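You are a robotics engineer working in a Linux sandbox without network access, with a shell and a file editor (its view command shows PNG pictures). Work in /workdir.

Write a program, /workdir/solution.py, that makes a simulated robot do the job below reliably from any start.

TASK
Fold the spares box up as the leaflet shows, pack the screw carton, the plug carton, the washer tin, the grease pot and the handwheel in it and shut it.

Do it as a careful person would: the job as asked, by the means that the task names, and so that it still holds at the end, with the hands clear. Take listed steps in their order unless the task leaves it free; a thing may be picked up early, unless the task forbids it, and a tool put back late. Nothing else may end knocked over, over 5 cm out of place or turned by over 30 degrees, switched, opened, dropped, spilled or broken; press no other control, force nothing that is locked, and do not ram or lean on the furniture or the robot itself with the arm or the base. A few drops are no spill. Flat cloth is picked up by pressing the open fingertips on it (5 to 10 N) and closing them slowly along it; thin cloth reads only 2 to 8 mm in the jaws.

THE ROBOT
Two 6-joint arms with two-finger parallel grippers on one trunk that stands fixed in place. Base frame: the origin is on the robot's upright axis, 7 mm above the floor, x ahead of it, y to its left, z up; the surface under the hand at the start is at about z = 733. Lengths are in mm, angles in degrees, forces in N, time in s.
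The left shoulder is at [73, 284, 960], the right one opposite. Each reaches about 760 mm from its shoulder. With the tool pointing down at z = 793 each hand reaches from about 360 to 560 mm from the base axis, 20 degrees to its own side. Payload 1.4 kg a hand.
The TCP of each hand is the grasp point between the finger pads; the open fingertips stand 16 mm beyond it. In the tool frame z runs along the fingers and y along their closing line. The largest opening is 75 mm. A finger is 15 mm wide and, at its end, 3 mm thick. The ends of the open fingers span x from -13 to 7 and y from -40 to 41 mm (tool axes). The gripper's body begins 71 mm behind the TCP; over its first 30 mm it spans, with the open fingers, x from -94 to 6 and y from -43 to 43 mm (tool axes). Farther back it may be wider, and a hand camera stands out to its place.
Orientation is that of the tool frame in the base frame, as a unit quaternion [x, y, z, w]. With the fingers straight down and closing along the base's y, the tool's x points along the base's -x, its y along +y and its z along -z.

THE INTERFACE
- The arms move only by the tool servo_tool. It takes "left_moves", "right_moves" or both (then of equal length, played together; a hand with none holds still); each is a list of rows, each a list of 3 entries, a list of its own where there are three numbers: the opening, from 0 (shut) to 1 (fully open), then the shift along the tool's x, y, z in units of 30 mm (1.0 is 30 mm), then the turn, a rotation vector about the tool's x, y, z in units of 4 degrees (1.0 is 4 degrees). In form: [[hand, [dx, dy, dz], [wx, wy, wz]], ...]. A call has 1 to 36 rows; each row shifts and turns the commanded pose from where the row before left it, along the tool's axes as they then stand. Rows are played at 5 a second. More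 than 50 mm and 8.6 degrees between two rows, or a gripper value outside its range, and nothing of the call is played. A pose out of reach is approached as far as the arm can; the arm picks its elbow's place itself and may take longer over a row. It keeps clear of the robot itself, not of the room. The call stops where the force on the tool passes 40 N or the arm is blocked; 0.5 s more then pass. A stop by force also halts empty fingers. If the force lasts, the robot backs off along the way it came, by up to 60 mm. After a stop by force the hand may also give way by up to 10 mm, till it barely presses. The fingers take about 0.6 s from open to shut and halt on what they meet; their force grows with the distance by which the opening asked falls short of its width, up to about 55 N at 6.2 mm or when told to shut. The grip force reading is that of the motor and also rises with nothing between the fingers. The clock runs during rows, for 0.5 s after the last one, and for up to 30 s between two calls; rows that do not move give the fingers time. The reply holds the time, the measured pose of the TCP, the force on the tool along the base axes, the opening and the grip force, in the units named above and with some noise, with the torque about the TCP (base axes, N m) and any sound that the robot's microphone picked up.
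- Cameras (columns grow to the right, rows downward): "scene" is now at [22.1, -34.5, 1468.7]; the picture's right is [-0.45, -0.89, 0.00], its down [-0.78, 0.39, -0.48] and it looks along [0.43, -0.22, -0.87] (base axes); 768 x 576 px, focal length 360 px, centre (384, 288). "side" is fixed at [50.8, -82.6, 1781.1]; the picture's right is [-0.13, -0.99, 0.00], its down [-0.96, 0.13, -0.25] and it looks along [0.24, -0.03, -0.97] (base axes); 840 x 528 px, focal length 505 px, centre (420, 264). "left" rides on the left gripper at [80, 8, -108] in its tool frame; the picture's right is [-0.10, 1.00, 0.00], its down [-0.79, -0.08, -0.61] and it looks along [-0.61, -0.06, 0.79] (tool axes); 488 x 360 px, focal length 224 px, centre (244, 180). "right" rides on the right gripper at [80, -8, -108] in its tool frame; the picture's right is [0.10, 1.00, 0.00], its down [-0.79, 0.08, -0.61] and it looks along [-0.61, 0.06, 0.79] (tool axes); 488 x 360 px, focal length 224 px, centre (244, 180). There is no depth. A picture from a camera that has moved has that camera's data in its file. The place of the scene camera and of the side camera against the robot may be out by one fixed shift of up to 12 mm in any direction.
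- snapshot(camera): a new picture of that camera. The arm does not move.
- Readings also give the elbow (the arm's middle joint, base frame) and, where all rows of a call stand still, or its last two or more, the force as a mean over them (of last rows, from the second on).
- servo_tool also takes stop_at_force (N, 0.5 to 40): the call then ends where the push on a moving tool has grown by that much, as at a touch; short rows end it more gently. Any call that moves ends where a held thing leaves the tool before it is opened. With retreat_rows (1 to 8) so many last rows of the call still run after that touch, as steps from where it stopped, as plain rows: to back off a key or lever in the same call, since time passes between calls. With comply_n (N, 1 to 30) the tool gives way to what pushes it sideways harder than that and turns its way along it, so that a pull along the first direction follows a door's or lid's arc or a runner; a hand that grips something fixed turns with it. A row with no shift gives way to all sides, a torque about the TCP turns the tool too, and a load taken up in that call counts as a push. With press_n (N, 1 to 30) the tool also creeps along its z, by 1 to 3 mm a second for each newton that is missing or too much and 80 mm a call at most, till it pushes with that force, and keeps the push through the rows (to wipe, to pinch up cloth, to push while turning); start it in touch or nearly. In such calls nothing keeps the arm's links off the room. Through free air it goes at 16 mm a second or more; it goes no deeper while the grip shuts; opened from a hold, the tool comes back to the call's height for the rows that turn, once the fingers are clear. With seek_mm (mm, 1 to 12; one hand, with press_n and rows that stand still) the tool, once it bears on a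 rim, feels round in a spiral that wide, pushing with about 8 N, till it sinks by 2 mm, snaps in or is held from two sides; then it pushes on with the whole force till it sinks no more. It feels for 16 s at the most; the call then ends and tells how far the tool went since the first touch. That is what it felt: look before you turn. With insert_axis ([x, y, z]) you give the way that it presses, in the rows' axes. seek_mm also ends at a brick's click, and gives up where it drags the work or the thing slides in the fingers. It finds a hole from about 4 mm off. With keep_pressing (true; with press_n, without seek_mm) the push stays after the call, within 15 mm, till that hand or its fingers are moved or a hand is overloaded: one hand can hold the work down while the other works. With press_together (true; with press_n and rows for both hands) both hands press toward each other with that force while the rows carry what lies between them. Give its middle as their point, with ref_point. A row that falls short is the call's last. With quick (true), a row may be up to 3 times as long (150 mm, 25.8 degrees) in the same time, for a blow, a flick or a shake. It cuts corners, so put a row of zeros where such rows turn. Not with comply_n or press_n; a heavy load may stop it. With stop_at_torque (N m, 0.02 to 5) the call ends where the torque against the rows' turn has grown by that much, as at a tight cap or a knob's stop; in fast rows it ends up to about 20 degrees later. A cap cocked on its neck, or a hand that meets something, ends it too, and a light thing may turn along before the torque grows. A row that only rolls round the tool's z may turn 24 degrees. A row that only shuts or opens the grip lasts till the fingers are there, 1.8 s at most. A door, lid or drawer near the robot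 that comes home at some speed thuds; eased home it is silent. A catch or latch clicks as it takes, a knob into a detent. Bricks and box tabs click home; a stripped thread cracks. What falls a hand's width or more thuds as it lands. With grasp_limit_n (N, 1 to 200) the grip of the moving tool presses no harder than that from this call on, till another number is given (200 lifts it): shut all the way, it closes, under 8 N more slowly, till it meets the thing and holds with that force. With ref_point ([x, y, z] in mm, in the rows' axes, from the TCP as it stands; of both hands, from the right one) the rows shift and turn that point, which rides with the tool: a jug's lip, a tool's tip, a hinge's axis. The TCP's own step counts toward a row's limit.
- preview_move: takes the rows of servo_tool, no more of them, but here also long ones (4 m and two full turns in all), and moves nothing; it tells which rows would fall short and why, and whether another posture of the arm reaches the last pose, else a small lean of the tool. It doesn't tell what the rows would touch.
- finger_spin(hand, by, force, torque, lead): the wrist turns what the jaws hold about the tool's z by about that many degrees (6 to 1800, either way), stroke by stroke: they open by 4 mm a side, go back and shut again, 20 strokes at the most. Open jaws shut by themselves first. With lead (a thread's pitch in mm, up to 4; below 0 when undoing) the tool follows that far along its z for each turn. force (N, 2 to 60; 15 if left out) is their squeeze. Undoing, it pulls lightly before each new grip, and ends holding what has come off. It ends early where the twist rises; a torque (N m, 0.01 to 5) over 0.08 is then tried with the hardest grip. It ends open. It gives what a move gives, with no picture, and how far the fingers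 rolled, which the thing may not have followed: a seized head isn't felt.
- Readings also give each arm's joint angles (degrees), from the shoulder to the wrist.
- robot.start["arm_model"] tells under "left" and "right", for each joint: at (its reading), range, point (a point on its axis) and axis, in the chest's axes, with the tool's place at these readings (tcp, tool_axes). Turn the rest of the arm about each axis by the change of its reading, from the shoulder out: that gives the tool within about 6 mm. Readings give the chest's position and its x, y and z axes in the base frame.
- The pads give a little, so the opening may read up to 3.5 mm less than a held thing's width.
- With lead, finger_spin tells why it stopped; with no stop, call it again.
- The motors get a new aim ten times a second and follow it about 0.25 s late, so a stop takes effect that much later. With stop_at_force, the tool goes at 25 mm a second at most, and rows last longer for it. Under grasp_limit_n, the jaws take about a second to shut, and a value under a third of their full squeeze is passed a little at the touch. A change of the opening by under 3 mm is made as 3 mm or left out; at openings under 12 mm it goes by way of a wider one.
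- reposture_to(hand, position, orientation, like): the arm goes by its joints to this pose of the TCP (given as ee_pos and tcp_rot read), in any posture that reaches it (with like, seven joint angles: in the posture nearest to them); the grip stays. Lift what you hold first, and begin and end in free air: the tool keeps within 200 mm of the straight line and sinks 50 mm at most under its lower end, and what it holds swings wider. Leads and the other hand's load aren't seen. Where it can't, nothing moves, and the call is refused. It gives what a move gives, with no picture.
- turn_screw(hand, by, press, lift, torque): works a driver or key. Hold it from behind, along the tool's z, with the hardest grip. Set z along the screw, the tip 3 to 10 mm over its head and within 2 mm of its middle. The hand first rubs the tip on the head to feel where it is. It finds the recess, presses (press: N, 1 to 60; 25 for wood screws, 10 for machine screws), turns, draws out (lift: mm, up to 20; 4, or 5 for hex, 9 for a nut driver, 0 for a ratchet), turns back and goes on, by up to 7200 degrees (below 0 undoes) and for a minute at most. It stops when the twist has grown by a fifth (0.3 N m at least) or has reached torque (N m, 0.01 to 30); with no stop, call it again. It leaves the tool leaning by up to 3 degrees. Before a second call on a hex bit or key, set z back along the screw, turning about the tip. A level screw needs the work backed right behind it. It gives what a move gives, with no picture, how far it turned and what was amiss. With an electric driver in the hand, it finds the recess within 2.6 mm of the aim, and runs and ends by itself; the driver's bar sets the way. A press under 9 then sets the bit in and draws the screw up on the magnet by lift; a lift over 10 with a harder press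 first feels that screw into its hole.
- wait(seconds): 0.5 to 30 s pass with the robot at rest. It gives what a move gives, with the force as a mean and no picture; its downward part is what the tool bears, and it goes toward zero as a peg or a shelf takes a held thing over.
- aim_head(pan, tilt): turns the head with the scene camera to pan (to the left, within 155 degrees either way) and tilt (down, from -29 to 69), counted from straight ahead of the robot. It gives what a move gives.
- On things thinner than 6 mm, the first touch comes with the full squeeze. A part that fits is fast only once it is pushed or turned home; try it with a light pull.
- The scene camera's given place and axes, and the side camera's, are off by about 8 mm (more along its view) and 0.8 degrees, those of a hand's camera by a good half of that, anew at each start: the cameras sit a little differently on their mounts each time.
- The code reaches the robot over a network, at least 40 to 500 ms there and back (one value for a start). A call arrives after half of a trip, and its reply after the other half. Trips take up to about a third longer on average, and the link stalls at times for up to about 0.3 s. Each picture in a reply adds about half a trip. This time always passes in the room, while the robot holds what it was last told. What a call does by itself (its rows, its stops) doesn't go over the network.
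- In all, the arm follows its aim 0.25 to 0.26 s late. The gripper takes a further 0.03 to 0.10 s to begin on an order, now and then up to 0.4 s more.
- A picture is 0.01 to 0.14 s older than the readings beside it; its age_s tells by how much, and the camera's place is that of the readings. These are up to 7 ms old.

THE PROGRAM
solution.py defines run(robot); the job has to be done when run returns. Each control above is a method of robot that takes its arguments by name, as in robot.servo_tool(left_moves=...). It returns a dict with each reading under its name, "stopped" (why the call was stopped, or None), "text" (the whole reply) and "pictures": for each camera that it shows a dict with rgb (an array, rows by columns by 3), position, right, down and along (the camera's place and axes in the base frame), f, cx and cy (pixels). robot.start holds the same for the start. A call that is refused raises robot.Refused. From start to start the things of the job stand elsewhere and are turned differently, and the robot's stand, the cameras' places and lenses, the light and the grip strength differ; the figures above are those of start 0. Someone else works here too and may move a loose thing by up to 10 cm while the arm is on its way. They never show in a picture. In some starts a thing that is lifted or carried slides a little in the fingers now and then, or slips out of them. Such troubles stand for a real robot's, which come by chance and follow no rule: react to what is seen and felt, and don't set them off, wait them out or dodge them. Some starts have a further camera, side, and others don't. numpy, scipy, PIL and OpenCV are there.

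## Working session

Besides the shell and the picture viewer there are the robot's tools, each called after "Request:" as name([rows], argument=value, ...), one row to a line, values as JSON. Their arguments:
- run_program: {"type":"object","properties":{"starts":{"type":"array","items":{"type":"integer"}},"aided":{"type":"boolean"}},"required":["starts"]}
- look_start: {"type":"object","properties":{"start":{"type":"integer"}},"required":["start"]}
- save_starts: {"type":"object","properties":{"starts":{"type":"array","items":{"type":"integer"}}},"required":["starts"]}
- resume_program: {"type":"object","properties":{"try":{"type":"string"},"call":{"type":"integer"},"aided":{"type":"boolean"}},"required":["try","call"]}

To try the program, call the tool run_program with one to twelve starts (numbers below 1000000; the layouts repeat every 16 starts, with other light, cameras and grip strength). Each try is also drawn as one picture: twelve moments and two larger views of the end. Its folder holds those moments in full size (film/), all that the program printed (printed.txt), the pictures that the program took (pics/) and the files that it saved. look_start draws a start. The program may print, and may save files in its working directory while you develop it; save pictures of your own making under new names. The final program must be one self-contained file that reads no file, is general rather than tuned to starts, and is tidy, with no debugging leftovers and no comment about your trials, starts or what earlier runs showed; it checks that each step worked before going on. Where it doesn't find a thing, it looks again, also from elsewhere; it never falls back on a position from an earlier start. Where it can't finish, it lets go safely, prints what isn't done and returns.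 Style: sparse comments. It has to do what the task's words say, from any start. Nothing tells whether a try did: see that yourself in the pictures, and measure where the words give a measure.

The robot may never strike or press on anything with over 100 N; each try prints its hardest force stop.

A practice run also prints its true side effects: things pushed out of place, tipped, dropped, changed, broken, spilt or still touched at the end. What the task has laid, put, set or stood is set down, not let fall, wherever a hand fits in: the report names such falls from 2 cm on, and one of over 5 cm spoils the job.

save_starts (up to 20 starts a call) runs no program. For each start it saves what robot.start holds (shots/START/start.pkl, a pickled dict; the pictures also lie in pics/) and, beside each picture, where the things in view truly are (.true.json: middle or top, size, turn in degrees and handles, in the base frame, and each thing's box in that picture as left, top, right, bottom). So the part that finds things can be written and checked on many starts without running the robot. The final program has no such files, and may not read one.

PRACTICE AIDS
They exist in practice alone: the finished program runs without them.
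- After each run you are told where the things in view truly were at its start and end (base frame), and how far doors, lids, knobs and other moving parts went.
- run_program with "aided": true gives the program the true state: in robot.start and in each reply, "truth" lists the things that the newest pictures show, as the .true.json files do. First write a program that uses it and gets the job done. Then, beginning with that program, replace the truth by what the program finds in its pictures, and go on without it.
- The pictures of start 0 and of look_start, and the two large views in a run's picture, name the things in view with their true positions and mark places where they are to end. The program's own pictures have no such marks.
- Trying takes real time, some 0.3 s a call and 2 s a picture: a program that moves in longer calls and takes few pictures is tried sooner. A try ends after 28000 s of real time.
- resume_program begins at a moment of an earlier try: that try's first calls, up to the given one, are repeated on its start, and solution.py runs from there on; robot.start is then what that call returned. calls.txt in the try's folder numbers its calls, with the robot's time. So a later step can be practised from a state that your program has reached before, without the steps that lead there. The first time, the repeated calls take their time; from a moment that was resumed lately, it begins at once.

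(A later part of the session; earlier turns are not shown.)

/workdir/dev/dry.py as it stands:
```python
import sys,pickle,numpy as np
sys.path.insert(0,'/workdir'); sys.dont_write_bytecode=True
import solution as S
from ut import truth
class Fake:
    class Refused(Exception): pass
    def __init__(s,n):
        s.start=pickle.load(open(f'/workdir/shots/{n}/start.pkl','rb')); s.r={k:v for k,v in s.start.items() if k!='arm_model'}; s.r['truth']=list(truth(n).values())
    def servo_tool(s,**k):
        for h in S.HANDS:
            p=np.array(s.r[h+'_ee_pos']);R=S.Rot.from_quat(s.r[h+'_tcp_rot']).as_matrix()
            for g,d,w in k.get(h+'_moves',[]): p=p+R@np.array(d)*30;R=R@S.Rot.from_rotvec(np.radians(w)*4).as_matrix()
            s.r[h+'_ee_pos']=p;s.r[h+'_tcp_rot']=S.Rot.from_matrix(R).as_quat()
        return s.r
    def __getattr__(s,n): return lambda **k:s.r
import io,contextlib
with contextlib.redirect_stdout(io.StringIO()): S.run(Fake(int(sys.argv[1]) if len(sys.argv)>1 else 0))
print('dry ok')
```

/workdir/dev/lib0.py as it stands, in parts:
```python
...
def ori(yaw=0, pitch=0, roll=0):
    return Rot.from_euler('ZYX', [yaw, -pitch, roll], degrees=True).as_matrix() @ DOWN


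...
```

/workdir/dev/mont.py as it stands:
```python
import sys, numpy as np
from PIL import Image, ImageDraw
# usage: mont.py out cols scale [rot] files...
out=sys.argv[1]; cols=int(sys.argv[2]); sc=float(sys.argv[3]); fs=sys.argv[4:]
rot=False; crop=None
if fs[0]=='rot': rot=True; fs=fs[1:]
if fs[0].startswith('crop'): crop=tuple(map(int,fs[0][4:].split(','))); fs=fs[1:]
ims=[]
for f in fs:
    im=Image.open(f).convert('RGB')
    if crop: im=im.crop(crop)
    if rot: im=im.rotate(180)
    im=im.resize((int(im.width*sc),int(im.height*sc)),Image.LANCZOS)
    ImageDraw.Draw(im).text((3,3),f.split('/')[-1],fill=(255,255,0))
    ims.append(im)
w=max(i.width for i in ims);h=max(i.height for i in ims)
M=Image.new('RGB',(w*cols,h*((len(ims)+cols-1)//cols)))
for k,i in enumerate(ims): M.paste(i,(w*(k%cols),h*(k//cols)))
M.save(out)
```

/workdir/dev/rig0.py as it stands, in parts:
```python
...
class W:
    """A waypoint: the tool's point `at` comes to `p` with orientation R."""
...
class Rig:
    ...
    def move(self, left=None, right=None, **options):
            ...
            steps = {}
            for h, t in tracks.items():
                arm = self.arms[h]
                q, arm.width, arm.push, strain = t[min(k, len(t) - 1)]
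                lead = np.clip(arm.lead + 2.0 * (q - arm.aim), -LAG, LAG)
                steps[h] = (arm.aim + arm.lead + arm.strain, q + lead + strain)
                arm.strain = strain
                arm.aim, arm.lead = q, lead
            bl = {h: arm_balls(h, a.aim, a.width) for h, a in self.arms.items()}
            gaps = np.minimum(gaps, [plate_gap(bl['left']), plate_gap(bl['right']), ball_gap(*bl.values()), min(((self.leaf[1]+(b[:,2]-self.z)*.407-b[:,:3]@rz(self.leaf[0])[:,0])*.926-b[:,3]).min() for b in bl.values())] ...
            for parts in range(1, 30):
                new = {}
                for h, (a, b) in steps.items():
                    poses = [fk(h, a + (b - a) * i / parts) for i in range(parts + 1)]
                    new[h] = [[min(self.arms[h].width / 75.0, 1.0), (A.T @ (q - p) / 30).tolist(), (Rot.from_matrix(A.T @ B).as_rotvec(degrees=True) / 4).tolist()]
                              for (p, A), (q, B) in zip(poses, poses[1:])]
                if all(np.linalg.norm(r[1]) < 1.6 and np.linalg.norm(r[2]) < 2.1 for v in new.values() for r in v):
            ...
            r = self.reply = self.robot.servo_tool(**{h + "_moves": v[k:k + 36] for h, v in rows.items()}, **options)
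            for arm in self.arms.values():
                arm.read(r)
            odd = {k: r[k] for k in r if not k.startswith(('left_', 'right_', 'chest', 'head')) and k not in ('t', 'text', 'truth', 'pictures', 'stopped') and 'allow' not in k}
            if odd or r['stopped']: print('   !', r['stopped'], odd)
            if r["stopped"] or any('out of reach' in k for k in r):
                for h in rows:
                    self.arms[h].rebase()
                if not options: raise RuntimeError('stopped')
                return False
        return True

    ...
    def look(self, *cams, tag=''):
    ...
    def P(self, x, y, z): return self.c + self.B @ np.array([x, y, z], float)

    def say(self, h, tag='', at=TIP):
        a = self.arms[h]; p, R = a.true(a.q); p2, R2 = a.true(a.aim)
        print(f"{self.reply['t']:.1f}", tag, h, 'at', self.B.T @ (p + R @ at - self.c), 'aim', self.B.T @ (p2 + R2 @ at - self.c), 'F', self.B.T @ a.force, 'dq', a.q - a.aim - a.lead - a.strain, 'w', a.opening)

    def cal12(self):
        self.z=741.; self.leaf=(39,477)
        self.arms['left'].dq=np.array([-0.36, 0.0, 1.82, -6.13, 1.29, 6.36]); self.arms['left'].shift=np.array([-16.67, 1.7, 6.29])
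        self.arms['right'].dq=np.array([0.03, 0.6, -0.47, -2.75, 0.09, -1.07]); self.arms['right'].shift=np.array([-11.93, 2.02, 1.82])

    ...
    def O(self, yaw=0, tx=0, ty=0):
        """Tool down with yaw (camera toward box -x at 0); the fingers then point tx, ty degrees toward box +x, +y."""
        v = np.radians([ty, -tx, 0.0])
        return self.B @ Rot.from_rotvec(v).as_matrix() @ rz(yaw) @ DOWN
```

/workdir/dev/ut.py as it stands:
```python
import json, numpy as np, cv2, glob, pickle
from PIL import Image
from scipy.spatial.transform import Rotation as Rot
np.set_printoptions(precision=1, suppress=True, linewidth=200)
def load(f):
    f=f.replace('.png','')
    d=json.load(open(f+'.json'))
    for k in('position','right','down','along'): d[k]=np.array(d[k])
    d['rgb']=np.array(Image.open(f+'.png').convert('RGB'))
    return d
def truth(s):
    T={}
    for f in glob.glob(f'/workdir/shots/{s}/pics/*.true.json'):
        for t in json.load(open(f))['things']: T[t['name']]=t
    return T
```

View /workdir/v/top16.png

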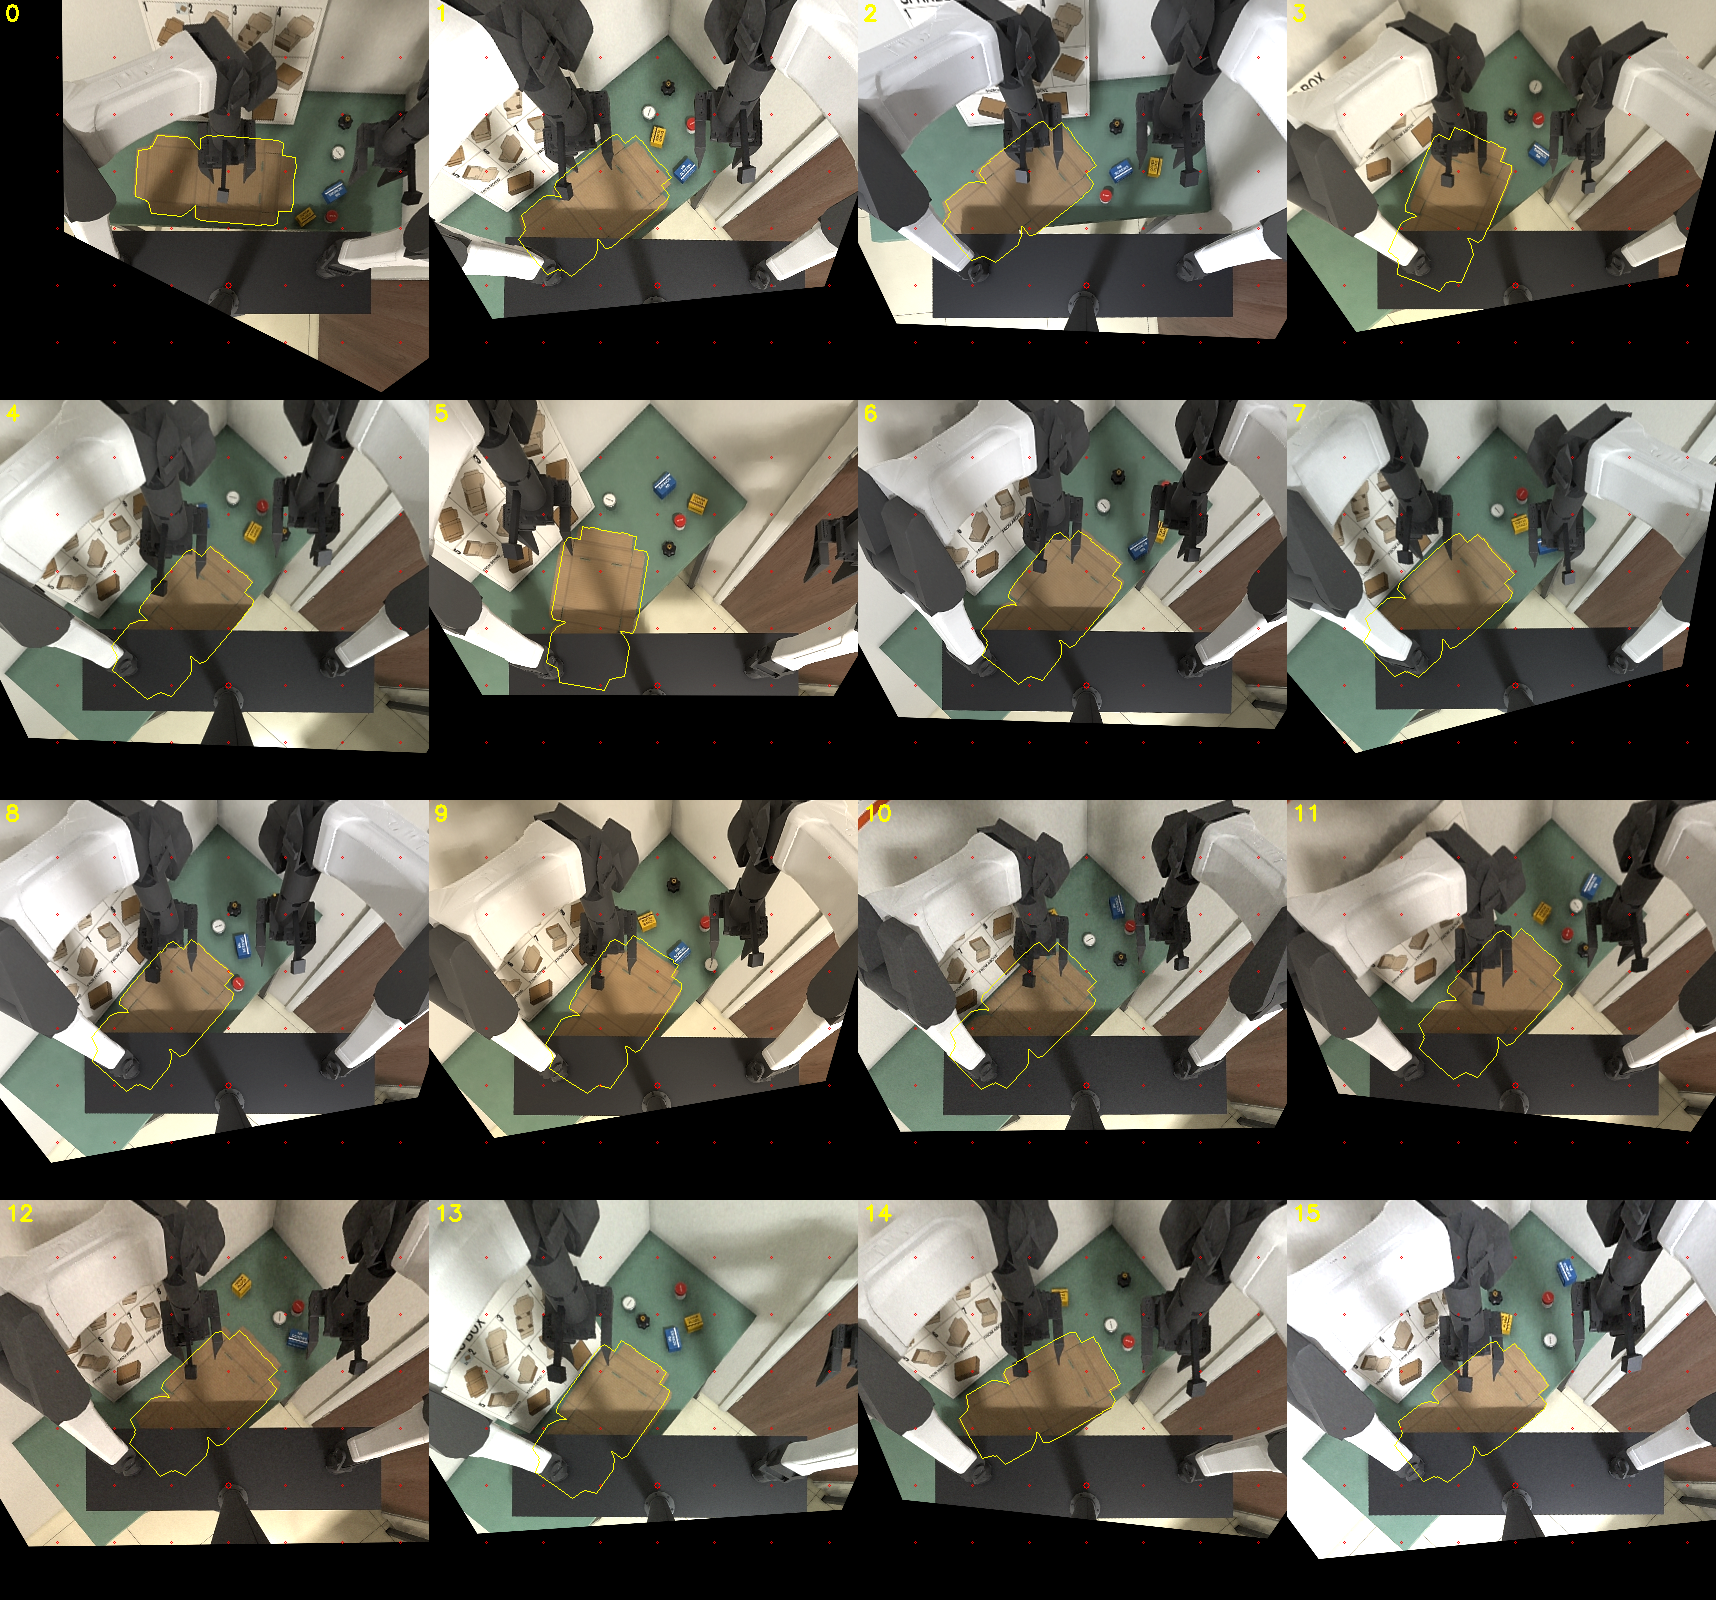

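```bash
cd /workdir/dev; sed -i 's/bl = {h: arm_balls(h, a.aim, a.width) for h, a in self.arms.items()}/bl = {h: arm_balls(h, a.aim + a.lead + a.strain, a.width) for h, a in self.arms.items()}/' rig0.py
cat > e1.py <<'E'
def run(robot):
    g=Rig(robot); g.cal12(); g.look(); P,O=g.P,g.O
    g.move(right=W([300,-280,950],ori(40,0),joint=True))
    H=O(-90,0,-15); ha=[-6,0,16]
    g.move(left=[W(P(0,40,60),H,75,joint=True),W(P(0,40,10),H,at=ha),W(P(0,40,2),H,speed=30,at=ha),W(P(0,40,2),H,at=ha,push=[0,0,-5],hold=1)]); g.say('left',at=ha)
    g.move(left=W(P(35,40,2),H,at=ha,push=[0,0,-5],speed=40,hold=1)); g.say('left',at=ha); 
    g.move(left=W(P(35,40,30),H,at=ha,speed=40,hold=1));g.look()
    H=O(-90,0,-30)
    g.move(left=[W(P(55,-10,10),H,at=ha),W(P(55,-10,2),H,speed=30,at=ha),W(P(55,-10,2),H,at=ha,push=[0,0,-18],hold=2)]); g.say('left',at=ha)
    for tilt,N in((0,3),(0,6),(20,3),(20,6),(35,6)):
        R=O(90,tilt,0)
        s=np.sign((g.B.T@R)[0,1])*-1; at=[0,38*s,16]
        def go(x,z,F=(0,0,0),look=False,**k):
            g.move(right=W(P(x,-40,z),R,75,at=at,push=g.B@F,hold=2,**dict(dict(speed=30),**k))); g.say('right',at=at)
            if look: g.look('right','left','scene')
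        print('----',tilt,N)
        go(-160,20,speed=100);go(-160,0,(0,0,-2));go(-149,0,(1,0,-2));go(-150,0,(N,0,-1),1)
        go(-150,5,(N,0,0),1);go(-149,12,(N,0,1),1)
        if g.T['left side']['now']>3: break
    else: return
    for th in (25,40,60,90):
        a=np.radians(th);go(-101.5-48*np.cos(a),48*np.sin(a),(N*(90-th)/80,0,0),1)
    go(-170,60,look=1)
E
cat lib0.py rig0.py e1.py > ../solution.py; python3 dry.py 12 2>&1 | sort | uniq | head -30
```

```text
   gaps [ 91.9 -15.7 109.1  81.2]
   gaps [91.9  0.9 96.7 81.2]
   gaps [91.9  2.3 46.3 81.2]
   gaps [91.9  3.6 72.9 81.2]
   gaps [91.9  4.8 91.3 81.2]
   gaps [91.9 -3.7 71.4 81.2]
   gaps [91.9 -6.6 91.8 81.2]
dry ok
```

```bash
cd /workdir/dev; sed -i 's/R=O(90,tilt,0)/R=O(90,tilt,12)/; s/P(x,-40,z)/P(x,-65,z)/' e1.py; cat lib0.py rig0.py e1.py > ../solution.py; python3 dry.py 12 2>&1 | sort | uniq | head -30
```

```text
   gaps [ 91.9  12.3 126.7  81.2]
   gaps [91.9 13.3 98.5 81.2]
dry ok
```

Request:
run_program(starts=[12], aided=true)

```text
start 12: the program ran to its end; ended at 82 s after 84 calls; force stops 0; side effects: spares is still touched; picture: runs/010_start12/film.png
truly, at the start (base frame, mm): spares box middle [340.0, 34.0, 742.0], turned 44.0 degrees; screw carton middle [490.0, -228.0, 752.0], turned -105.0 degrees; spares box inside top [339.0, 35.0, 744.0], turned 44.0 degrees; plug carton middle [673.0, -34.0, 752.0], turned -43.0 degrees; washer tin middle [559.0, -162.0, 751.0], turned 178.0 degrees; grease pot middle [594.0, -225.0, 753.0], turned -139.0 degrees; handwheel middle [603.0, 69.0, 753.0], turned 52.0 degrees; spares box back wall middle [259.0, 117.0, 742.0], turned to -0.0 degrees (shut 90.0, open 0.0); spares box left front ear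 middle [332.0, -138.0, 742.0], turned to -0.0 degrees (shut 90.0, open 0.0); spares box right side middle [430.0, 122.0, 742.0], turned to 0.0 degrees (shut 90.0, open 0.0); spares box right back ear middle [349.0, 205.0, 742.0], turned to 0.0 degrees (shut 90.0, open 0.0); leaflet middle [459.0, 287.0, 888.0], turned -51.0 degrees; spares box left side middle [250.0, -54.0, 742.0], turned to 0.0 degrees (shut 90.0, open 0.0); spares box left back ear middle [169.0, 29.0, 742.0], turned to 0.0 degrees (shut 90.0, open 0.0); spares box front wall middle [421.0, -49.0, 742.0], turned to -0.0 degrees (shut 90.0, open 0.0); spares box lid middle [181.0, 196.0, 742.0], turned to 0.0 degrees (shut 90.0, open 0.0)
truly, at the end (base frame, mm): spares box middle [356.0, 44.0, 742.0], turned 45.0 degrees; screw carton middle [490.0, -228.0, 752.0], turned -105.0 degrees; spares box inside top [355.0, 46.0, 744.0], turned 45.0 degrees; plug carton middle [673.0, -34.0, 752.0], turned -43.0 degrees; washer tin middle [559.0, -162.0, 751.0], turned 178.0 degrees; grease pot middle [594.0, -225.0, 753.0], turned -139.0 degrees; handwheel middle [603.0, 69.0, 753.0], turned 52.0 degrees; spares box right side middle [445.0, 134.0, 742.0], turned to 0.0 degrees (shut 90.0, open 0.0); spares box left front ear middle [350.0, -128.0, 742.0], turned to 0.0 degrees (shut 90.0, open 0.0); spares box left side middle [266.0, -45.0, 742.0], turned to 0.0 degrees (shut 90.0, open 0.0); spares box back wall middle [274.0, 127.0, 742.0], turned to 0.0 degrees (shut 90.0, open 0.0); spares box front wall middle [438.0, -38.0, 742.0], turned to 0.0 degrees (shut 90.0, open 0.0); spares box right back ear middle [363.0, 215.0, 742.0], turned to 0.0 degrees (shut 90.0, open 0.0); spares box wall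 top middle [458.0, -58.0, 742.0], turned to -0.0 degrees (shut 90.0, open 0.0); spares box right front ear middle [528.0, 50.0, 742.0], turned to 0.0 degrees (shut 90.0, open 0.0); spares box inner wall middle [477.0, -77.0, 742.0], turned to -0.0 degrees (shut 90.0, open 0.0)
truly, parts that move: spares box back wall turns from 90 (shut) to 0 (open) degrees: -0 at the start, -0 to -0 on the way, 0 at the end; spares box left front ear turns from 90 (shut) to 0 (open) degrees: -0 at the start, -0 to -0 on the way, 0 at the end; spares box right side turns from 90 (shut) to 0 (open) degrees: 0 at the start, 0 to 0 on the way, 0 at the end; spares box right back ear turns from 90 (shut) to 0 (open) degrees: 0 at the start, 0 to 0 on the way, 0 at the end; spares box left side turns from 90 (shut) to 0 (open) degrees: 0 at the start, 0 to 0 on the way, 0 at the end; spares box left back ear turns from 90 (shut) to 0 (open) degrees: 0 at the start, 0 to 0 on the way, 0 at the end; spares box front wall turns from 90 (shut) to 0 (open) degrees: -0 at the start, -0 to -0 on the way, 0 at the end; spares box lid turns from 90 (shut) to 0 (open) degrees: 0 at the start, 0 to 0 on the way, 0 at the end
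 0.4  0.6 -0.4] w 75.0
46.8  right at [-167.4  -64.4   -0.3] aim [-160.  -65.   -0.] F [-1.6  0.7  8.1] dq [ 0.2 -1.4 -0.6  1.4  0.5 -0.3] w 75.0
48.4  right at [-166.   -62.4   -0.4] aim [-149.  -65.    0.] F [-7.1  0.4 10. ] dq [-0.3 -1.7  1.   3.9  0.4  0.4] w 75.0
49.7  right at [-165.2  -62.1   -0.4] aim [-150.  -65.    0.] F [-6.   0.7  8.4] dq [-0.3 -0.8  1.1  7.2  0.6  1.2] w 75.0
LOOK  ([355.0, 45.0, 742.0], 45.0, 0) {}
52.1  right at [-126.4  -67.    13.5] aim [-150.  -65.    5.] F [ 0.2 -0.4 -1.6] dq [-0.3  1.1 -0.1  1.4  0.4  0.3] w 75.0
LOOK  ([355.0, 45.0, 742.0], 45.0, 0) {}
54.8  right at [-117.2  -66.7   24.6] aim [-149.  -65.   12.] F [-0.2 -0.2 -1.6] dq [-0.1  0.8  0.5 -0.5  0.4  0.5] w 75.0
LOOK  ([355.0, 45.0, 742.0], 45.0, 0) {}
---- 20 6
57.5  right at [-162.1  -64.6   18.1] aim [-160.  -65.   20.] F [ 0.8  0.2 -1. ] dq [ 0.2  0.7  0.1 -1.1  0.3  0.2] w 75.0
59.4  right at [-169.   -64.4   -0.6] aim [-160.  -65.   -0.] F [-1.9  0.2  9.2] dq [ 0.1 -1.6 -0.1  1.1  0.3 -0.1] w 75.0
61.0  right at [-167.6  -62.5   -0.4] aim [-149.  -65.    0.] F [-7.3  0.2 12. ] dq [-0.4 -1.9  1.2  4.   0.4  0.7] w 75.0
62.5  right at [-165.6  -61.4   -0.4] aim [-150.  -65.    0.] F [-9.2  0.4  9.8] dq [-0.2 -0.4  2.2 11.5  1.1  2.2] w 75.0
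LOOK  ([355.0, 45.0, 742.0], 45.0, 0) {}
65.0  right at [-94.6 -70.4  30.1] aim [-150.  -65.    5.] F [ 0.3 -0.4 -1. ] dq [-0.2  0.7 -0.2  1.2  1.   0.7] w 75.0
LOOK  ([356.0, 45.0, 742.0], 45.0, 0) {}
67.6  right at [-90.  -69.7  38.3] aim [-149.  -65.   12.] F [ 0.1  0.2 -1.4] dq [-0.   0.8  0.6 -0.3  0.6  0.3] w 75.0
LOOK  ([356.0, 45.0, 742.0], 45.0, 0) {}
---- 35 6
70.6  right at [-161.8  -66.7   18.9] aim [-160.  -65.   20.] F [ 1.5  0.1 -0.9] dq [-0.1  0.8 -0.2  0.3  0.4 -1. ] w 75.0
72.6  right at [-171.5  -64.7   -0.5] aim [-160.  -65.    0.] F [-8.1  0.6 18.2] dq [-0.1 -2.6 -0.1  1.8  0.4 -0.2] w 74.8
74.1  right at [-170.3  -63.4   -0.3] aim [-149.  -65.   -0.] F [-18.5   1.5  30.9] dq [-0.3 -3.8  1.8  4.5  0.9  0.8] w 74.8
75.7  right at [-168.2  -62.3    0.5] aim [-150.  -65.    0.] F [-21.7   2.5  28.6] dq [-0.1 -2.4  2.8 11.9  1.6  2.4] w 75.0
LOOK  ([356.0, 44.0, 742.0], 45.0, 0) {}
78.1  right at [-103.6  -70.5   35.7] aim [-150.  -65.    5.] F [-3.3  0.5  1.8] dq [ 0.3  0.5 -0.1  1.1  1.2  0.9] w 75.0
LOOK  ([356.0, 44.0, 742.0], 45.0, 0) {}
80.9  right at [-93.2 -71.1  49.8] aim [-149.  -65.   12.] F [-0.4  0.5 -2.3] dq [ 0.1  0.8  0.1 -0.   0.6  0.4] w 75.0
LOOK  ([356.0, 44.0, 742.0], 45.0, 0) {}
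```

```bash
cd /workdir; head -26 runs/010_start12/printed.txt; ls runs/010_start12/pics | grep png | head -40 | tr '\n' ' '; python3 dev/mont.py v/a.png 3 1.2 $(ls runs/010_start12/pics/*right.png | sed -n '2,7p')
```

```text
LOOK  ([340.0, 34.0, 742.0], 44.0, 0) {}
7.0  left at [-1.1 41.7  5.4] aim [ 0. 40.  2.] F [ 1.4 -0.1  9.6] dq [ 0.  -2.6 -1.1  0.4  0.4  0.2] w 75.0
8.9  left at [20.6 40.4  6. ] aim [35. 40.  2.] F [-4.5  0.2  7.6] dq [ 1.1 -2.6 -0.3  0.1 -2.2  1.1] w 74.8
LOOK  ([354.0, 45.0, 742.0], 45.0, 0) {}
14.8  left at [54.1 -1.9  3.2] aim [ 55. -10.   2.] F [-0.6  3.1 24.9] dq [ 0.2 -6.7 -3.3 -7.1 -0.9  0. ] w 75.0
---- 0 3
18.9  right at [-161.8  -64.3   19.1] aim [-160.  -65.   20.] F [-1.6 -0.3  0.4] dq [-0.3 -1.   1.3 -0.2  0.4  0.7] w 75.0
20.9  right at [-161.9  -63.9    0.9] aim [-160.  -65.    0.] F [-1.2  0.1  4.2] dq [-0.1 -1.5 -0.2  0.8  0.6  0.5] w 75.0
22.4  right at [-160.8  -63.1    4.3] aim [-149.  -65.    0.] F [-6.5  0.3  7.4] dq [-0.2 -1.3  0.6  4.4  0.6  0.5] w 74.5
23.8  right at [-159.4  -63.1    4. ] aim [-150.  -65.   -0.] F [-3.8 -0.4  6.5] dq [-0.3 -0.5  0.7  7.   0.6  1.1] w 74.5
LOOK  ([355.0, 45.0, 742.0], 45.0, 0) {}
26.2  right at [-127.3  -66.3    6.6] aim [-150.  -65.    5.] F [ 0.   0.2 -1.2] dq [-0.1  0.8  0.8  0.5  0.3  0.5] w 75.0
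LOOK  ([355.0, 45.0, 742.0], 45.0, 0) {}
28.9  right at [-118.6  -67.5   15.7] aim [-149.  -65.   12.] F [-0.1  0.3 -1.3] dq [-0.2  0.8  0.5 -0.6  0.4  0.3] w 75.0
LOOK  ([355.0, 45.0, 742.0], 45.0, 0) {}
---- 0 6
31.2  right at [-159.9  -65.3   19.4] aim [-160.  -65.   20.] F [ 2.2  0.2 -0.9] dq [ 0.2  0.7 -0.3 -0.7  0.3 -0.2] w 75.0
33.2  right at [-162.7  -65.5    0.9] aim [-160.  -65.    0.] F [-1.1  0.2  4.6] dq [ 0.1 -1.5 -0.1  1.   0.4 -0. ] w 75.0
34.8  right at [-160.9  -63.3    4.3] aim [-149.  -65.    0.] F [-5.8  0.9  5.4] dq [-0.2 -1.5  0.8  4.2  0.4  0.3] w 74.8
36.3  right at [-102.2  -68.1    3.7] aim [-150.  -65.    0.] F [-1.6  0.2 -0. ] dq [-0.3 -0.1  0.5  1.2  0.3  0.5] w 75.0
LOOK  ([355.0, 45.0, 742.0], 45.0, 0) {}
38.7  right at [-93.4 -68.9  13.8] aim [-150.  -65.    5.] F [-0.2  0.  -1.2] dq [-0.3  0.5  0.5 -0.1  0.2  0.5] w 75.0
LOOK  ([355.0, 45.0, 742.0], 45.0, 0) {}
41.6  right at [-89.5 -69.1  22.3] aim [-149.  -65.   12.] F [ 0.2 -0.2 -1.5] dq [-0.3  0.8  0.3 -0.2  0.3  0.2] w 75.0
LOOK  ([355.0, 45.0, 742.0], 45.0, 0) {}
---- 20 3
000_left.png 000_right.png 000_scene.png 000_side.png 001_scene.png 002_side.png 008_scene.png 009_side.png 016_right.png 018_left.png 019_scene.png 021_right.png 022_left.png 023_scene.png 025_right.png 026_left.png 027_scene.png 033_right.png 034_left.png 035_scene.png 037_right.png 038_left.png 039_scene.png 041_right.png 042_left.png 043_scene.png 049_right.png 050_left.png 051_scene.png 053_right.png 054_left.png 055_scene.png 057_right.png 058_left.png 059_scene.png 065_right.png 066_left.png 067_scene.png 069_right.png 070_left.png 
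```

```bash
cd /workdir; P=runs/010_start12/pics; python3 dev/mont.py v/a.png 2 1.6 $P/016_right.png $P/021_right.png $P/049_right.png $P/065_right.png
```

```text
(no output)
```

View /workdir/v/a.png

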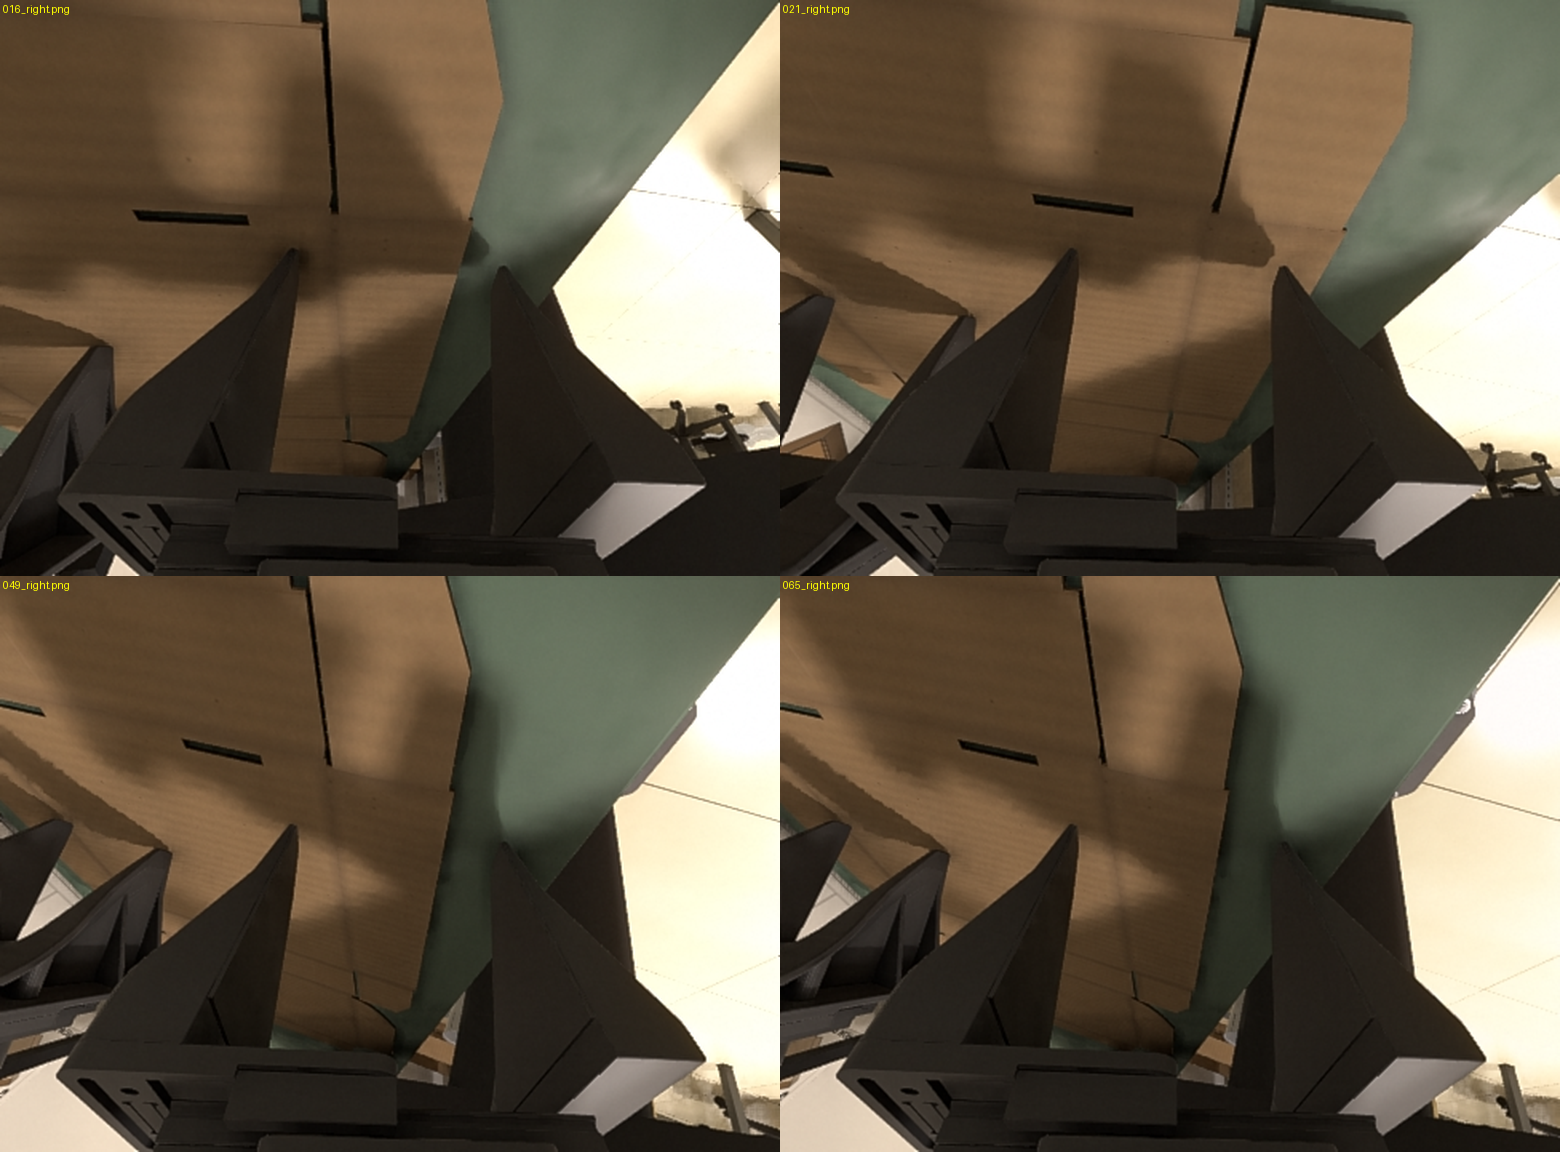

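```bash
cd /workdir/dev; sed -i "s/if not options: raise RuntimeError('stopped')/if 'stop_at_force' not in options: raise RuntimeError('stopped')/" rig0.py
cat > e1.py <<'E'
def run(robot):
    g=Rig(robot); g.cal12(); g.look(); P,O=g.P,g.O
    g.move(left=W([300,250,980],ori(-20,0),joint=True))
    at=[6,-38,16]
    if (g.B.T@O(90,0,12))[0,1]>0: at=[6,38,16]
    def go(x,z,roll,w,F=0,look=False,speed=30,wr=None,**k):
        a=np.array(at,float); a[1]=np.sign(a[1])*((wr or w)/2+1); a[0]=0
        g.move(right=W(P(x,-55,z),O(90,-roll,12),w,at=a,push=[0,0,-F],hold=2,speed=speed),**k); g.say('right',f'r{roll}',at=a)
        if look: g.look('right','left','scene')
    go(-88,20,-2.5,72,speed=100);go(-88,3,-2.5,72);go(-88,3,-2.5,72,10,1)
    go(-88,3,-2.5,60,10,1,grasp_limit_n=8)
    go(-88,3,-2.5,0,10,1,wr=60,grasp_limit_n=5)
    for r in (5,15,25,35): go(-88,3,r,0,10,1,wr=58)
    go(-88,3,35,75,10,1,wr=75)
    go(-88,30,35,75,0,1,wr=75)
E
cat lib0.py rig0.py e1.py > ../solution.py; python3 dry.py 12 2>&1 | sort | uniq | head -30; sed -n 1,12p ../runs/010_start12/calls.txt | cut -c1-100
```

```text
                                                        ^^^^^^^^^^^^^^^^^^^^^^^^^^^^^^^^^^^^^^^^^^^^^^^^^^^^^^
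                                                    ~~~~~^^^^^^^^^^^^^^^^^^^^^^^^^^^^^^^^^^^^^^^^^^^^^^^^^^
                           ~~^^^^^^^^^^^^^^^^^^^^^^
                 ~~~~~~~~~~^^^^^^^^^^^^^^^^^
    for r in (5,15,25,35): go(-88,3,r,0,10,1,wr=58)
    g.move(right=W(P(x,-55,z),O(90,-roll,12),w,at=a,push=[0,0,-F],hold=2,speed=speed),**k); g.say('right',f'r{roll}',at=a)
    goal = arm.joints(w.p - w.R @ w.at, w.R)
    if (q < Q_LOW + 1).any() or (q > Q_HIGH - 1).any(): raise RuntimeError(f'{self.name} joint limit {p} {q}')
    tracks = {h: self.track(self.arms[h], p) for h, p in paths.items()}
    with contextlib.redirect_stdout(io.StringIO()): S.run(Fake(int(sys.argv[1]) if len(sys.argv)>1 else 0))
    ~~~~~~^^^^^^^^^^^^^^^^^^^^^^^^^^^^^^^^^^^^^^^^^^^^^^^^^^^^^^^^^^^^^^^^^^^^^^^^^^^^^^^^
  File "/workdir/dev/dry.py", line 17, in <module>
  File "/workdir/solution.py", line 153, in joints
  File "/workdir/solution.py", line 177, in track
  File "/workdir/solution.py", line 195, in move
  File "/workdir/solution.py", line 275, in go
  File "/workdir/solution.py", line 280, in run
RuntimeError: right joint limit [307.2 -81.  773.9] [ 42.2  60.9  69.2  88.3  79.7 -94. ]
Traceback (most recent call last):
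1 0.2 s snapshot
2 0.5 s snapshot
3 2.8 s servo_tool
4 7.0 s servo_tool
5 8.9 s servo_tool
6 10.7 s servo_tool
7 10.9 s snapshot
8 11.3 s snapshot
9 14.8 s servo_tool
10 18.9 s servo_tool
11 20.9 s servo_tool
12 22.4 s servo_tool
```

```bash
cd /workdir/dev; cat > e1.py <<'E'
def run(robot):
    g=Rig(robot); g.cal12(); g.look(); P,O=g.P,g.O
    g.move(right=W([330,-290,830],ori(100,15),joint=True))
    at=[6,-38,16]
    if (g.B.T@O(-90,0,0))[0,1]>0: at=[6,38,16]
    def go(x,z,roll,w,F=0,look=False,speed=30,wr=None,**k):
        a=np.array(at,float); a[1]=np.sign(a[1])*((wr or w)/2+1); a[0]=0
        g.move(left=W(P(x,-40,z),O(-90,-roll,0),w,at=a,push=[0,0,-F],hold=2,speed=speed),**k); g.say('left',f'r{roll}',at=a)
        if look: g.look('right','left')
    go(-88,20,-2.5,72,speed=100);go(-88,3,-2.5,72);go(-88,3,-2.5,72,10,1)
    go(-88,3,-2.5,60,10,1,grasp_limit_n=8)
    go(-88,3,-2.5,0,10,1,wr=60,grasp_limit_n=5)
    for r in (5,15,25,35): go(-88,3,r,0,10,1,wr=58)
    go(-88,3,35,75,10,1,wr=75)
    go(-88,30,35,75,0,1,wr=75)
E
cat lib0.py rig0.py e1.py > ../solution.py; python3 dry.py 12 2>&1 | uniq | tail -12
```

```text
   gaps [ 57.5 100.2  10.2 164.2]
   gaps [ 56.3 100.2   9.1 240.9]
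   gaps [ 53.  100.2  13.1 234.4]
dry ok
```

```bash
cd /workdir/dev; sed -i 's/W(\[330,-290,830\],ori(100,15)/W([340,-320,840],ori(100,10)/' e1.py; cat lib0.py rig0.py e1.py > ../solution.py; python3 dry.py 12 2>&1 | uniq | tail -12
```

```text
dry ok
```

Request:
run_program(starts=[12], aided=true)

```text
start 12: the program ran to its end; ended at 32 s after 32 calls; force stops 0; side effects: none; picture: runs/011_start12/film.png
truly, at the start (base frame, mm): spares box middle [340.0, 34.0, 742.0], turned 44.0 degrees; screw carton middle [490.0, -228.0, 752.0], turned -105.0 degrees; spares box inside top [339.0, 35.0, 744.0], turned 44.0 degrees; plug carton middle [673.0, -34.0, 752.0], turned -43.0 degrees; washer tin middle [559.0, -162.0, 751.0], turned 178.0 degrees; grease pot middle [594.0, -225.0, 753.0], turned -139.0 degrees; handwheel middle [603.0, 69.0, 753.0], turned 52.0 degrees; spares box back wall middle [259.0, 117.0, 742.0], turned to -0.0 degrees (shut 90.0, open 0.0); spares box left front ear middle [332.0, -138.0, 742.0], turned to -0.0 degrees (shut 90.0, open 0.0); spares box right side middle [430.0, 122.0, 742.0], turned to 0.0 degrees (shut 90.0, open 0.0); spares box right back ear middle [349.0, 205.0, 742.0], turned to 0.0 degrees (shut 90.0, open 0.0); leaflet middle [459.0, 287.0, 888.0], turned -51.0 degrees; spares box left side middle [250.0, -54.0, 742.0], turned to 0.0 degrees (shut 90.0, open 0.0); spares box left back ear middle [169.0, 29.0, 742.0], turned to 0.0 degrees (shut 90.0, open 0.0); spares box front wall middle [421.0, -49.0, 742.0], turned to -0.0 degrees (shut 90.0, open 0.0); spares box lid middle [181.0, 196.0, 742.0], turned to 0.0 degrees (shut 90.0, open 0.0)
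truly, at the end (base frame, mm): spares box middle [334.0, 26.0, 742.0], turned 43.0 degrees; screw carton middle [490.0, -228.0, 752.0], turned -105.0 degrees; spares box inside top [333.0, 28.0, 744.0], turned 43.0 degrees; plug carton middle [673.0, -34.0, 752.0], turned -43.0 degrees; washer tin middle [559.0, -162.0, 751.0], turned 178.0 degrees; grease pot middle [594.0, -225.0, 753.0], turned -139.0 degrees; handwheel middle [603.0, 69.0, 753.0], turned 52.0 degrees; spares box left side middle [242.0, -59.0, 742.0], turned to 0.0 degrees (shut 90.0, open 0.0); spares box left front ear middle [322.0, -145.0, 742.0], turned to 0.0 degrees (shut 90.0, open 0.0); spares box front wall middle [413.0, -59.0, 742.0], turned to 0.0 degrees (shut 90.0, open 0.0); spares box left back ear middle [163.0, 26.0, 742.0], turned to 0.0 degrees (shut 90.0, open 0.0); spares box wall top middle [432.0, -79.0, 742.0], turned to -0.0 degrees (shut 90.0, open 0.0); spares box inner wall middle [451.0, -99.0, 742.0], turned to -0.0 degrees (shut 90.0, open 0.0); spares box back wall middle [255.0, 112.0, 742.0], turned to -0.0 degrees (shut 90.0, open 0.0); spares box right side middle [427.0, 112.0, 742.0], turned to -0.0 degrees (shut 90.0, open 0.0); spares box right front ear middle [506.0, 26.0, 742.0], turned to 0.0 degrees (shut 90.0, open 0.0)
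truly, parts that move: spares box back wall turns from 90 (shut) to 0 (open) degrees: -0 at the start, -0 to -0 on the way, -0 at the end; spares box left front ear turns from 90 (shut) to 0 (open) degrees: -0 at the start, -0 to -0 on the way, 0 at the end; spares box right side turns from 90 (shut) to 0 (open) degrees: 0 at the start, 0 to 0 on the way, -0 at the end; spares box right back ear turns from 90 (shut) to 0 (open) degrees: 0 at the start, 0 to 0 on the way, 0 at the end; spares box left side turns from 90 (shut) to 0 (open) degrees: 0 at the start, 0 to 7.6 on the way, 0 at the end; spares box left back ear turns from 90 (shut) to 0 (open) degrees: 0 at the start, 0 to 0 on the way, 0 at the end; spares box front wall turns from 90 (shut) to 0 (open) degrees: -0 at the start, -0 to -0 on the way, 0 at the end; spares box lid turns from 90 (shut) to 0 (open) degrees: 0 at the start, 0 to 0 on the way, 0 at the end
LOOK  ([340.0, 34.0, 742.0], 44.0, 0) {}
8.8 r-2.5 left at [-87.7 -38.4  21. ] aim [-88. -40.  20.] F [0.8 4.5 0. ] dq [-0.2 -0.9  0.8 -0.3 -0.2  0.4] w 72.0
10.6 r-2.5 left at [-88.  -40.6   5.9] aim [-88. -40.   3.] F [ 0.2 -0.8  5.7] dq [-0.2 -1.4  0.2  0.1 -0.2  0.3] w 72.0
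12.3 r-2.5 left at [-89.9 -40.3   3.8] aim [-88. -40.   3.] F [ 2.3  1.3 10.9] dq [-0.4 -4.2 -1.2  3.1  0.4 -0.4] w 71.7
LOOK  ([340.0, 34.0, 742.0], 44.0, 0) {}
14.6 r-2.5 left at [-92.3 -40.9   3.2] aim [-88. -40.   3.] F [-1.  -2.3 10.9] dq [ 0.4 -3.  -1.9  3.2  0.3  0.2] w 61.9
LOOK  ([339.0, 32.0, 742.0], 44.0, 0) {}
16.6 r-2.5 left at [-91.1 -39.9   3.5] aim [-88. -40.   3.] F [ 0.2  3.5 10.1] dq [-0.1 -3.9 -0.5  2.4  0.5 -0.3] w 56.3
LOOK  ([338.0, 31.0, 742.0], 44.0, 0) {}
18.9 r5 left at [-89.6 -39.9   3.5] aim [-88. -40.   3.] F [-1.6 -3.8 10.1] dq [ 0.5 -2.6 -1.5  2.7  1.   0.7] w 56.3
LOOK  ([338.0, 31.0, 742.0], 44.0, 0) {'ls': 8}
22.0 r15 left at [-83.8 -40.    0.5] aim [-88. -40.   3.] F [-0.1 -2.2  8.3] dq [ 0.1 -2.7 -0.7  1.6 -0.1  0.5] w 33.0
LOOK  ([336.0, 27.0, 742.0], 43.0, 0) {}
24.2 r25 left at [-75.9 -39.6  -7.6] aim [-88. -40.   3.] F [1.6 0.9 7.5] dq [-0.4 -2.7 -1.3  1.6 -0.5  0.6] w 0.0
LOOK  ([334.0, 24.0, 742.0], 43.0, 0) {}
26.5 r35 left at [-74.3 -39.5 -11.6] aim [-88. -40.   3.] F [1.2 2.7 6.9] dq [-0.2 -2.7 -0.3  0.9 -0.9  0.8] w 0.0
LOOK  ([334.0, 24.0, 742.0], 43.0, 0) {}
28.8 r35 left at [-95.8 -40.6   3. ] aim [-88. -40.   3.] F [-1.  -0.6  8.5] dq [-0.1 -2.3 -1.1  1.6 -5.7  1.2] w 74.5
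LOOK  ([334.0, 24.0, 742.0], 43.0, 0) {}
31.6 r35 left at [-92.2 -38.5  29.8] aim [-88. -40.  30.] F [-0.5  0.5 -1.5] dq [-0.   0.9  0.4 -0.2 -0.3 -0.4] w 75.0
LOOK  ([334.0, 26.0, 742.0], 43.0, 0) {}
```

```bash
cd /workdir; P=runs/011_start12/pics; python3 dev/mont.py v/a.png 2 1.4 $(ls $P/*right.png | sed -n '4,5p') $(ls $P/*left.png | sed -n '4,5p')
```

```text
(no output)
```

View /workdir/v/a.png

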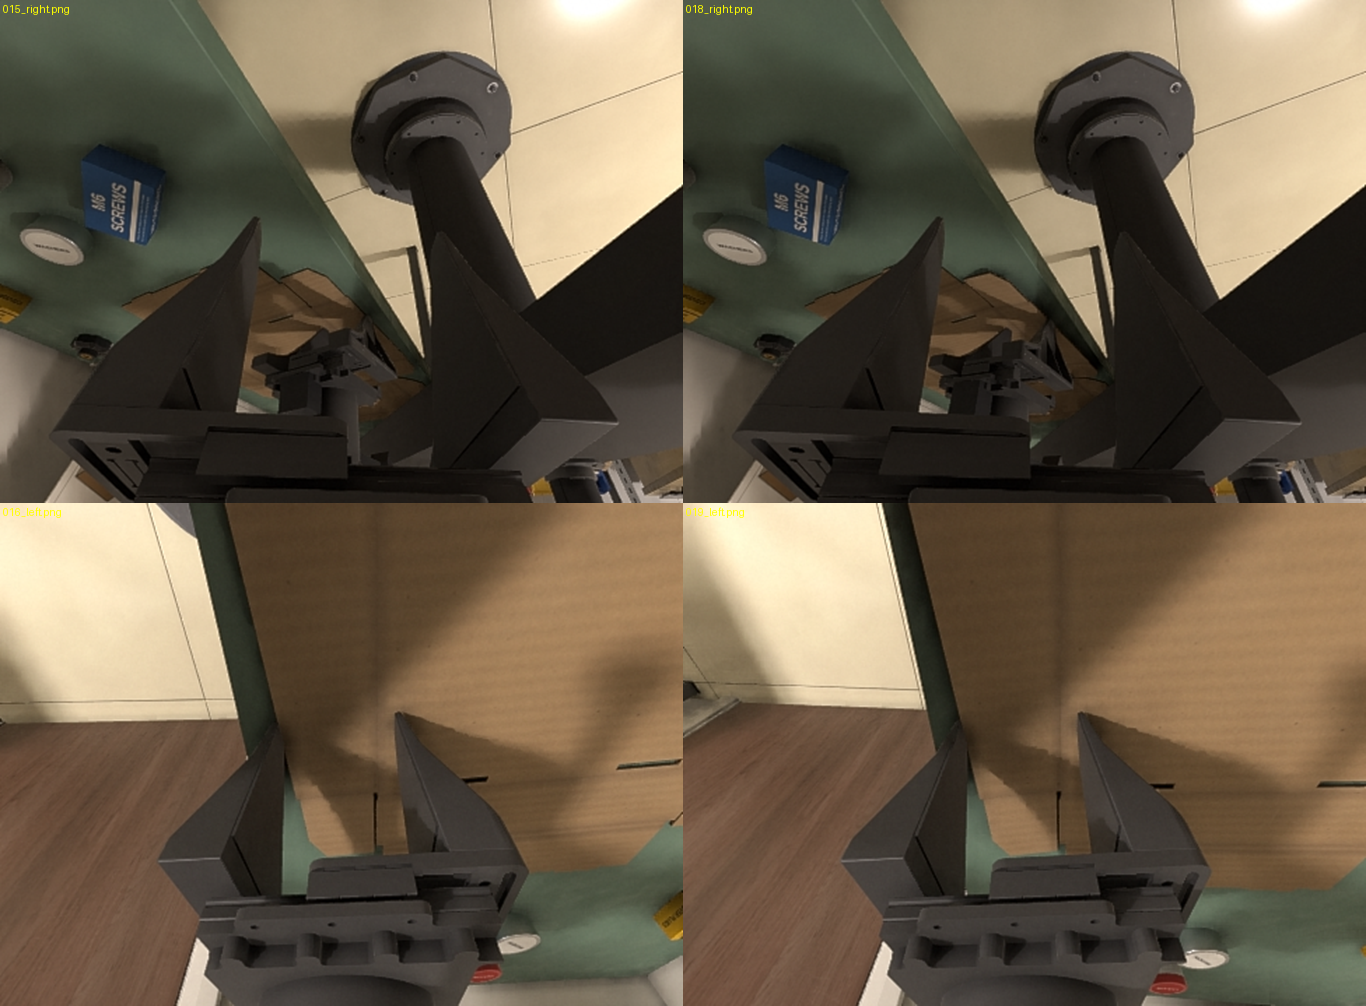

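```bash
cd /workdir/dev; cat > e1.py <<'E'
def run(robot):
    g=Rig(robot); g.cal12(); g.look(); P,O=g.P,g.O
    g.move(right=W([330,-290,900],ori(100,0),joint=True))
    at=[6,-38,16]
    if (g.B.T@O(-90,0,0))[0,1]>0: at=[6,38,16]
    def go(x,z,roll,w,F=0,look=False,speed=30,wr=None,**k):
        a=np.array(at,float); a[1]=np.sign(a[1])*((wr or w)/2+1); a[0]=0
        g.move(left=W(P(x,-40,z),O(-90,-roll,0),w,at=a,push=[0,0,-F],hold=2,speed=speed),**k); g.say('left',f'r{roll} g{g.reply["left_grasp_force"]}',at=a)
        if look: g.look('left')
    for F,G in ((20,12),(30,25)):
        go(-84,20,-3,72,speed=100);go(-84,3,-3,72);go(-84,3,-3,72,8,1)
        go(-84,3,-3,0,8,1,wr=62,grasp_limit_n=5)
        go(-84,3,-3,0,F,1,wr=62)
        go(-84,3,-3,0,F,1,wr=62,grasp_limit_n=G)
        for r in (2,6,10,15,20,28,35):
            go(-84,3,r,0,F,1,wr=max(40,g.arms['left'].opening))
            if g.T['left side']['now']<1: break
        go(-84,3,r,75,10,1,wr=75)
        go(-84,30,r,75,0,1,wr=75)
        if g.T['left side']['now']>5: break
E
cat lib0.py rig0.py e1.py > ../solution.py; python3 dry.py 12 2>&1 | uniq | tail -12
```

```text
   gaps [ 59.3 119.5   8.8 164. ]
   gaps [ 66.7 119.5   1.7 236.5]
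   gaps [ 58.  119.5   8.8 246.2]
   gaps [ 66.7 119.5   1.7 236.5]
dry ok
```

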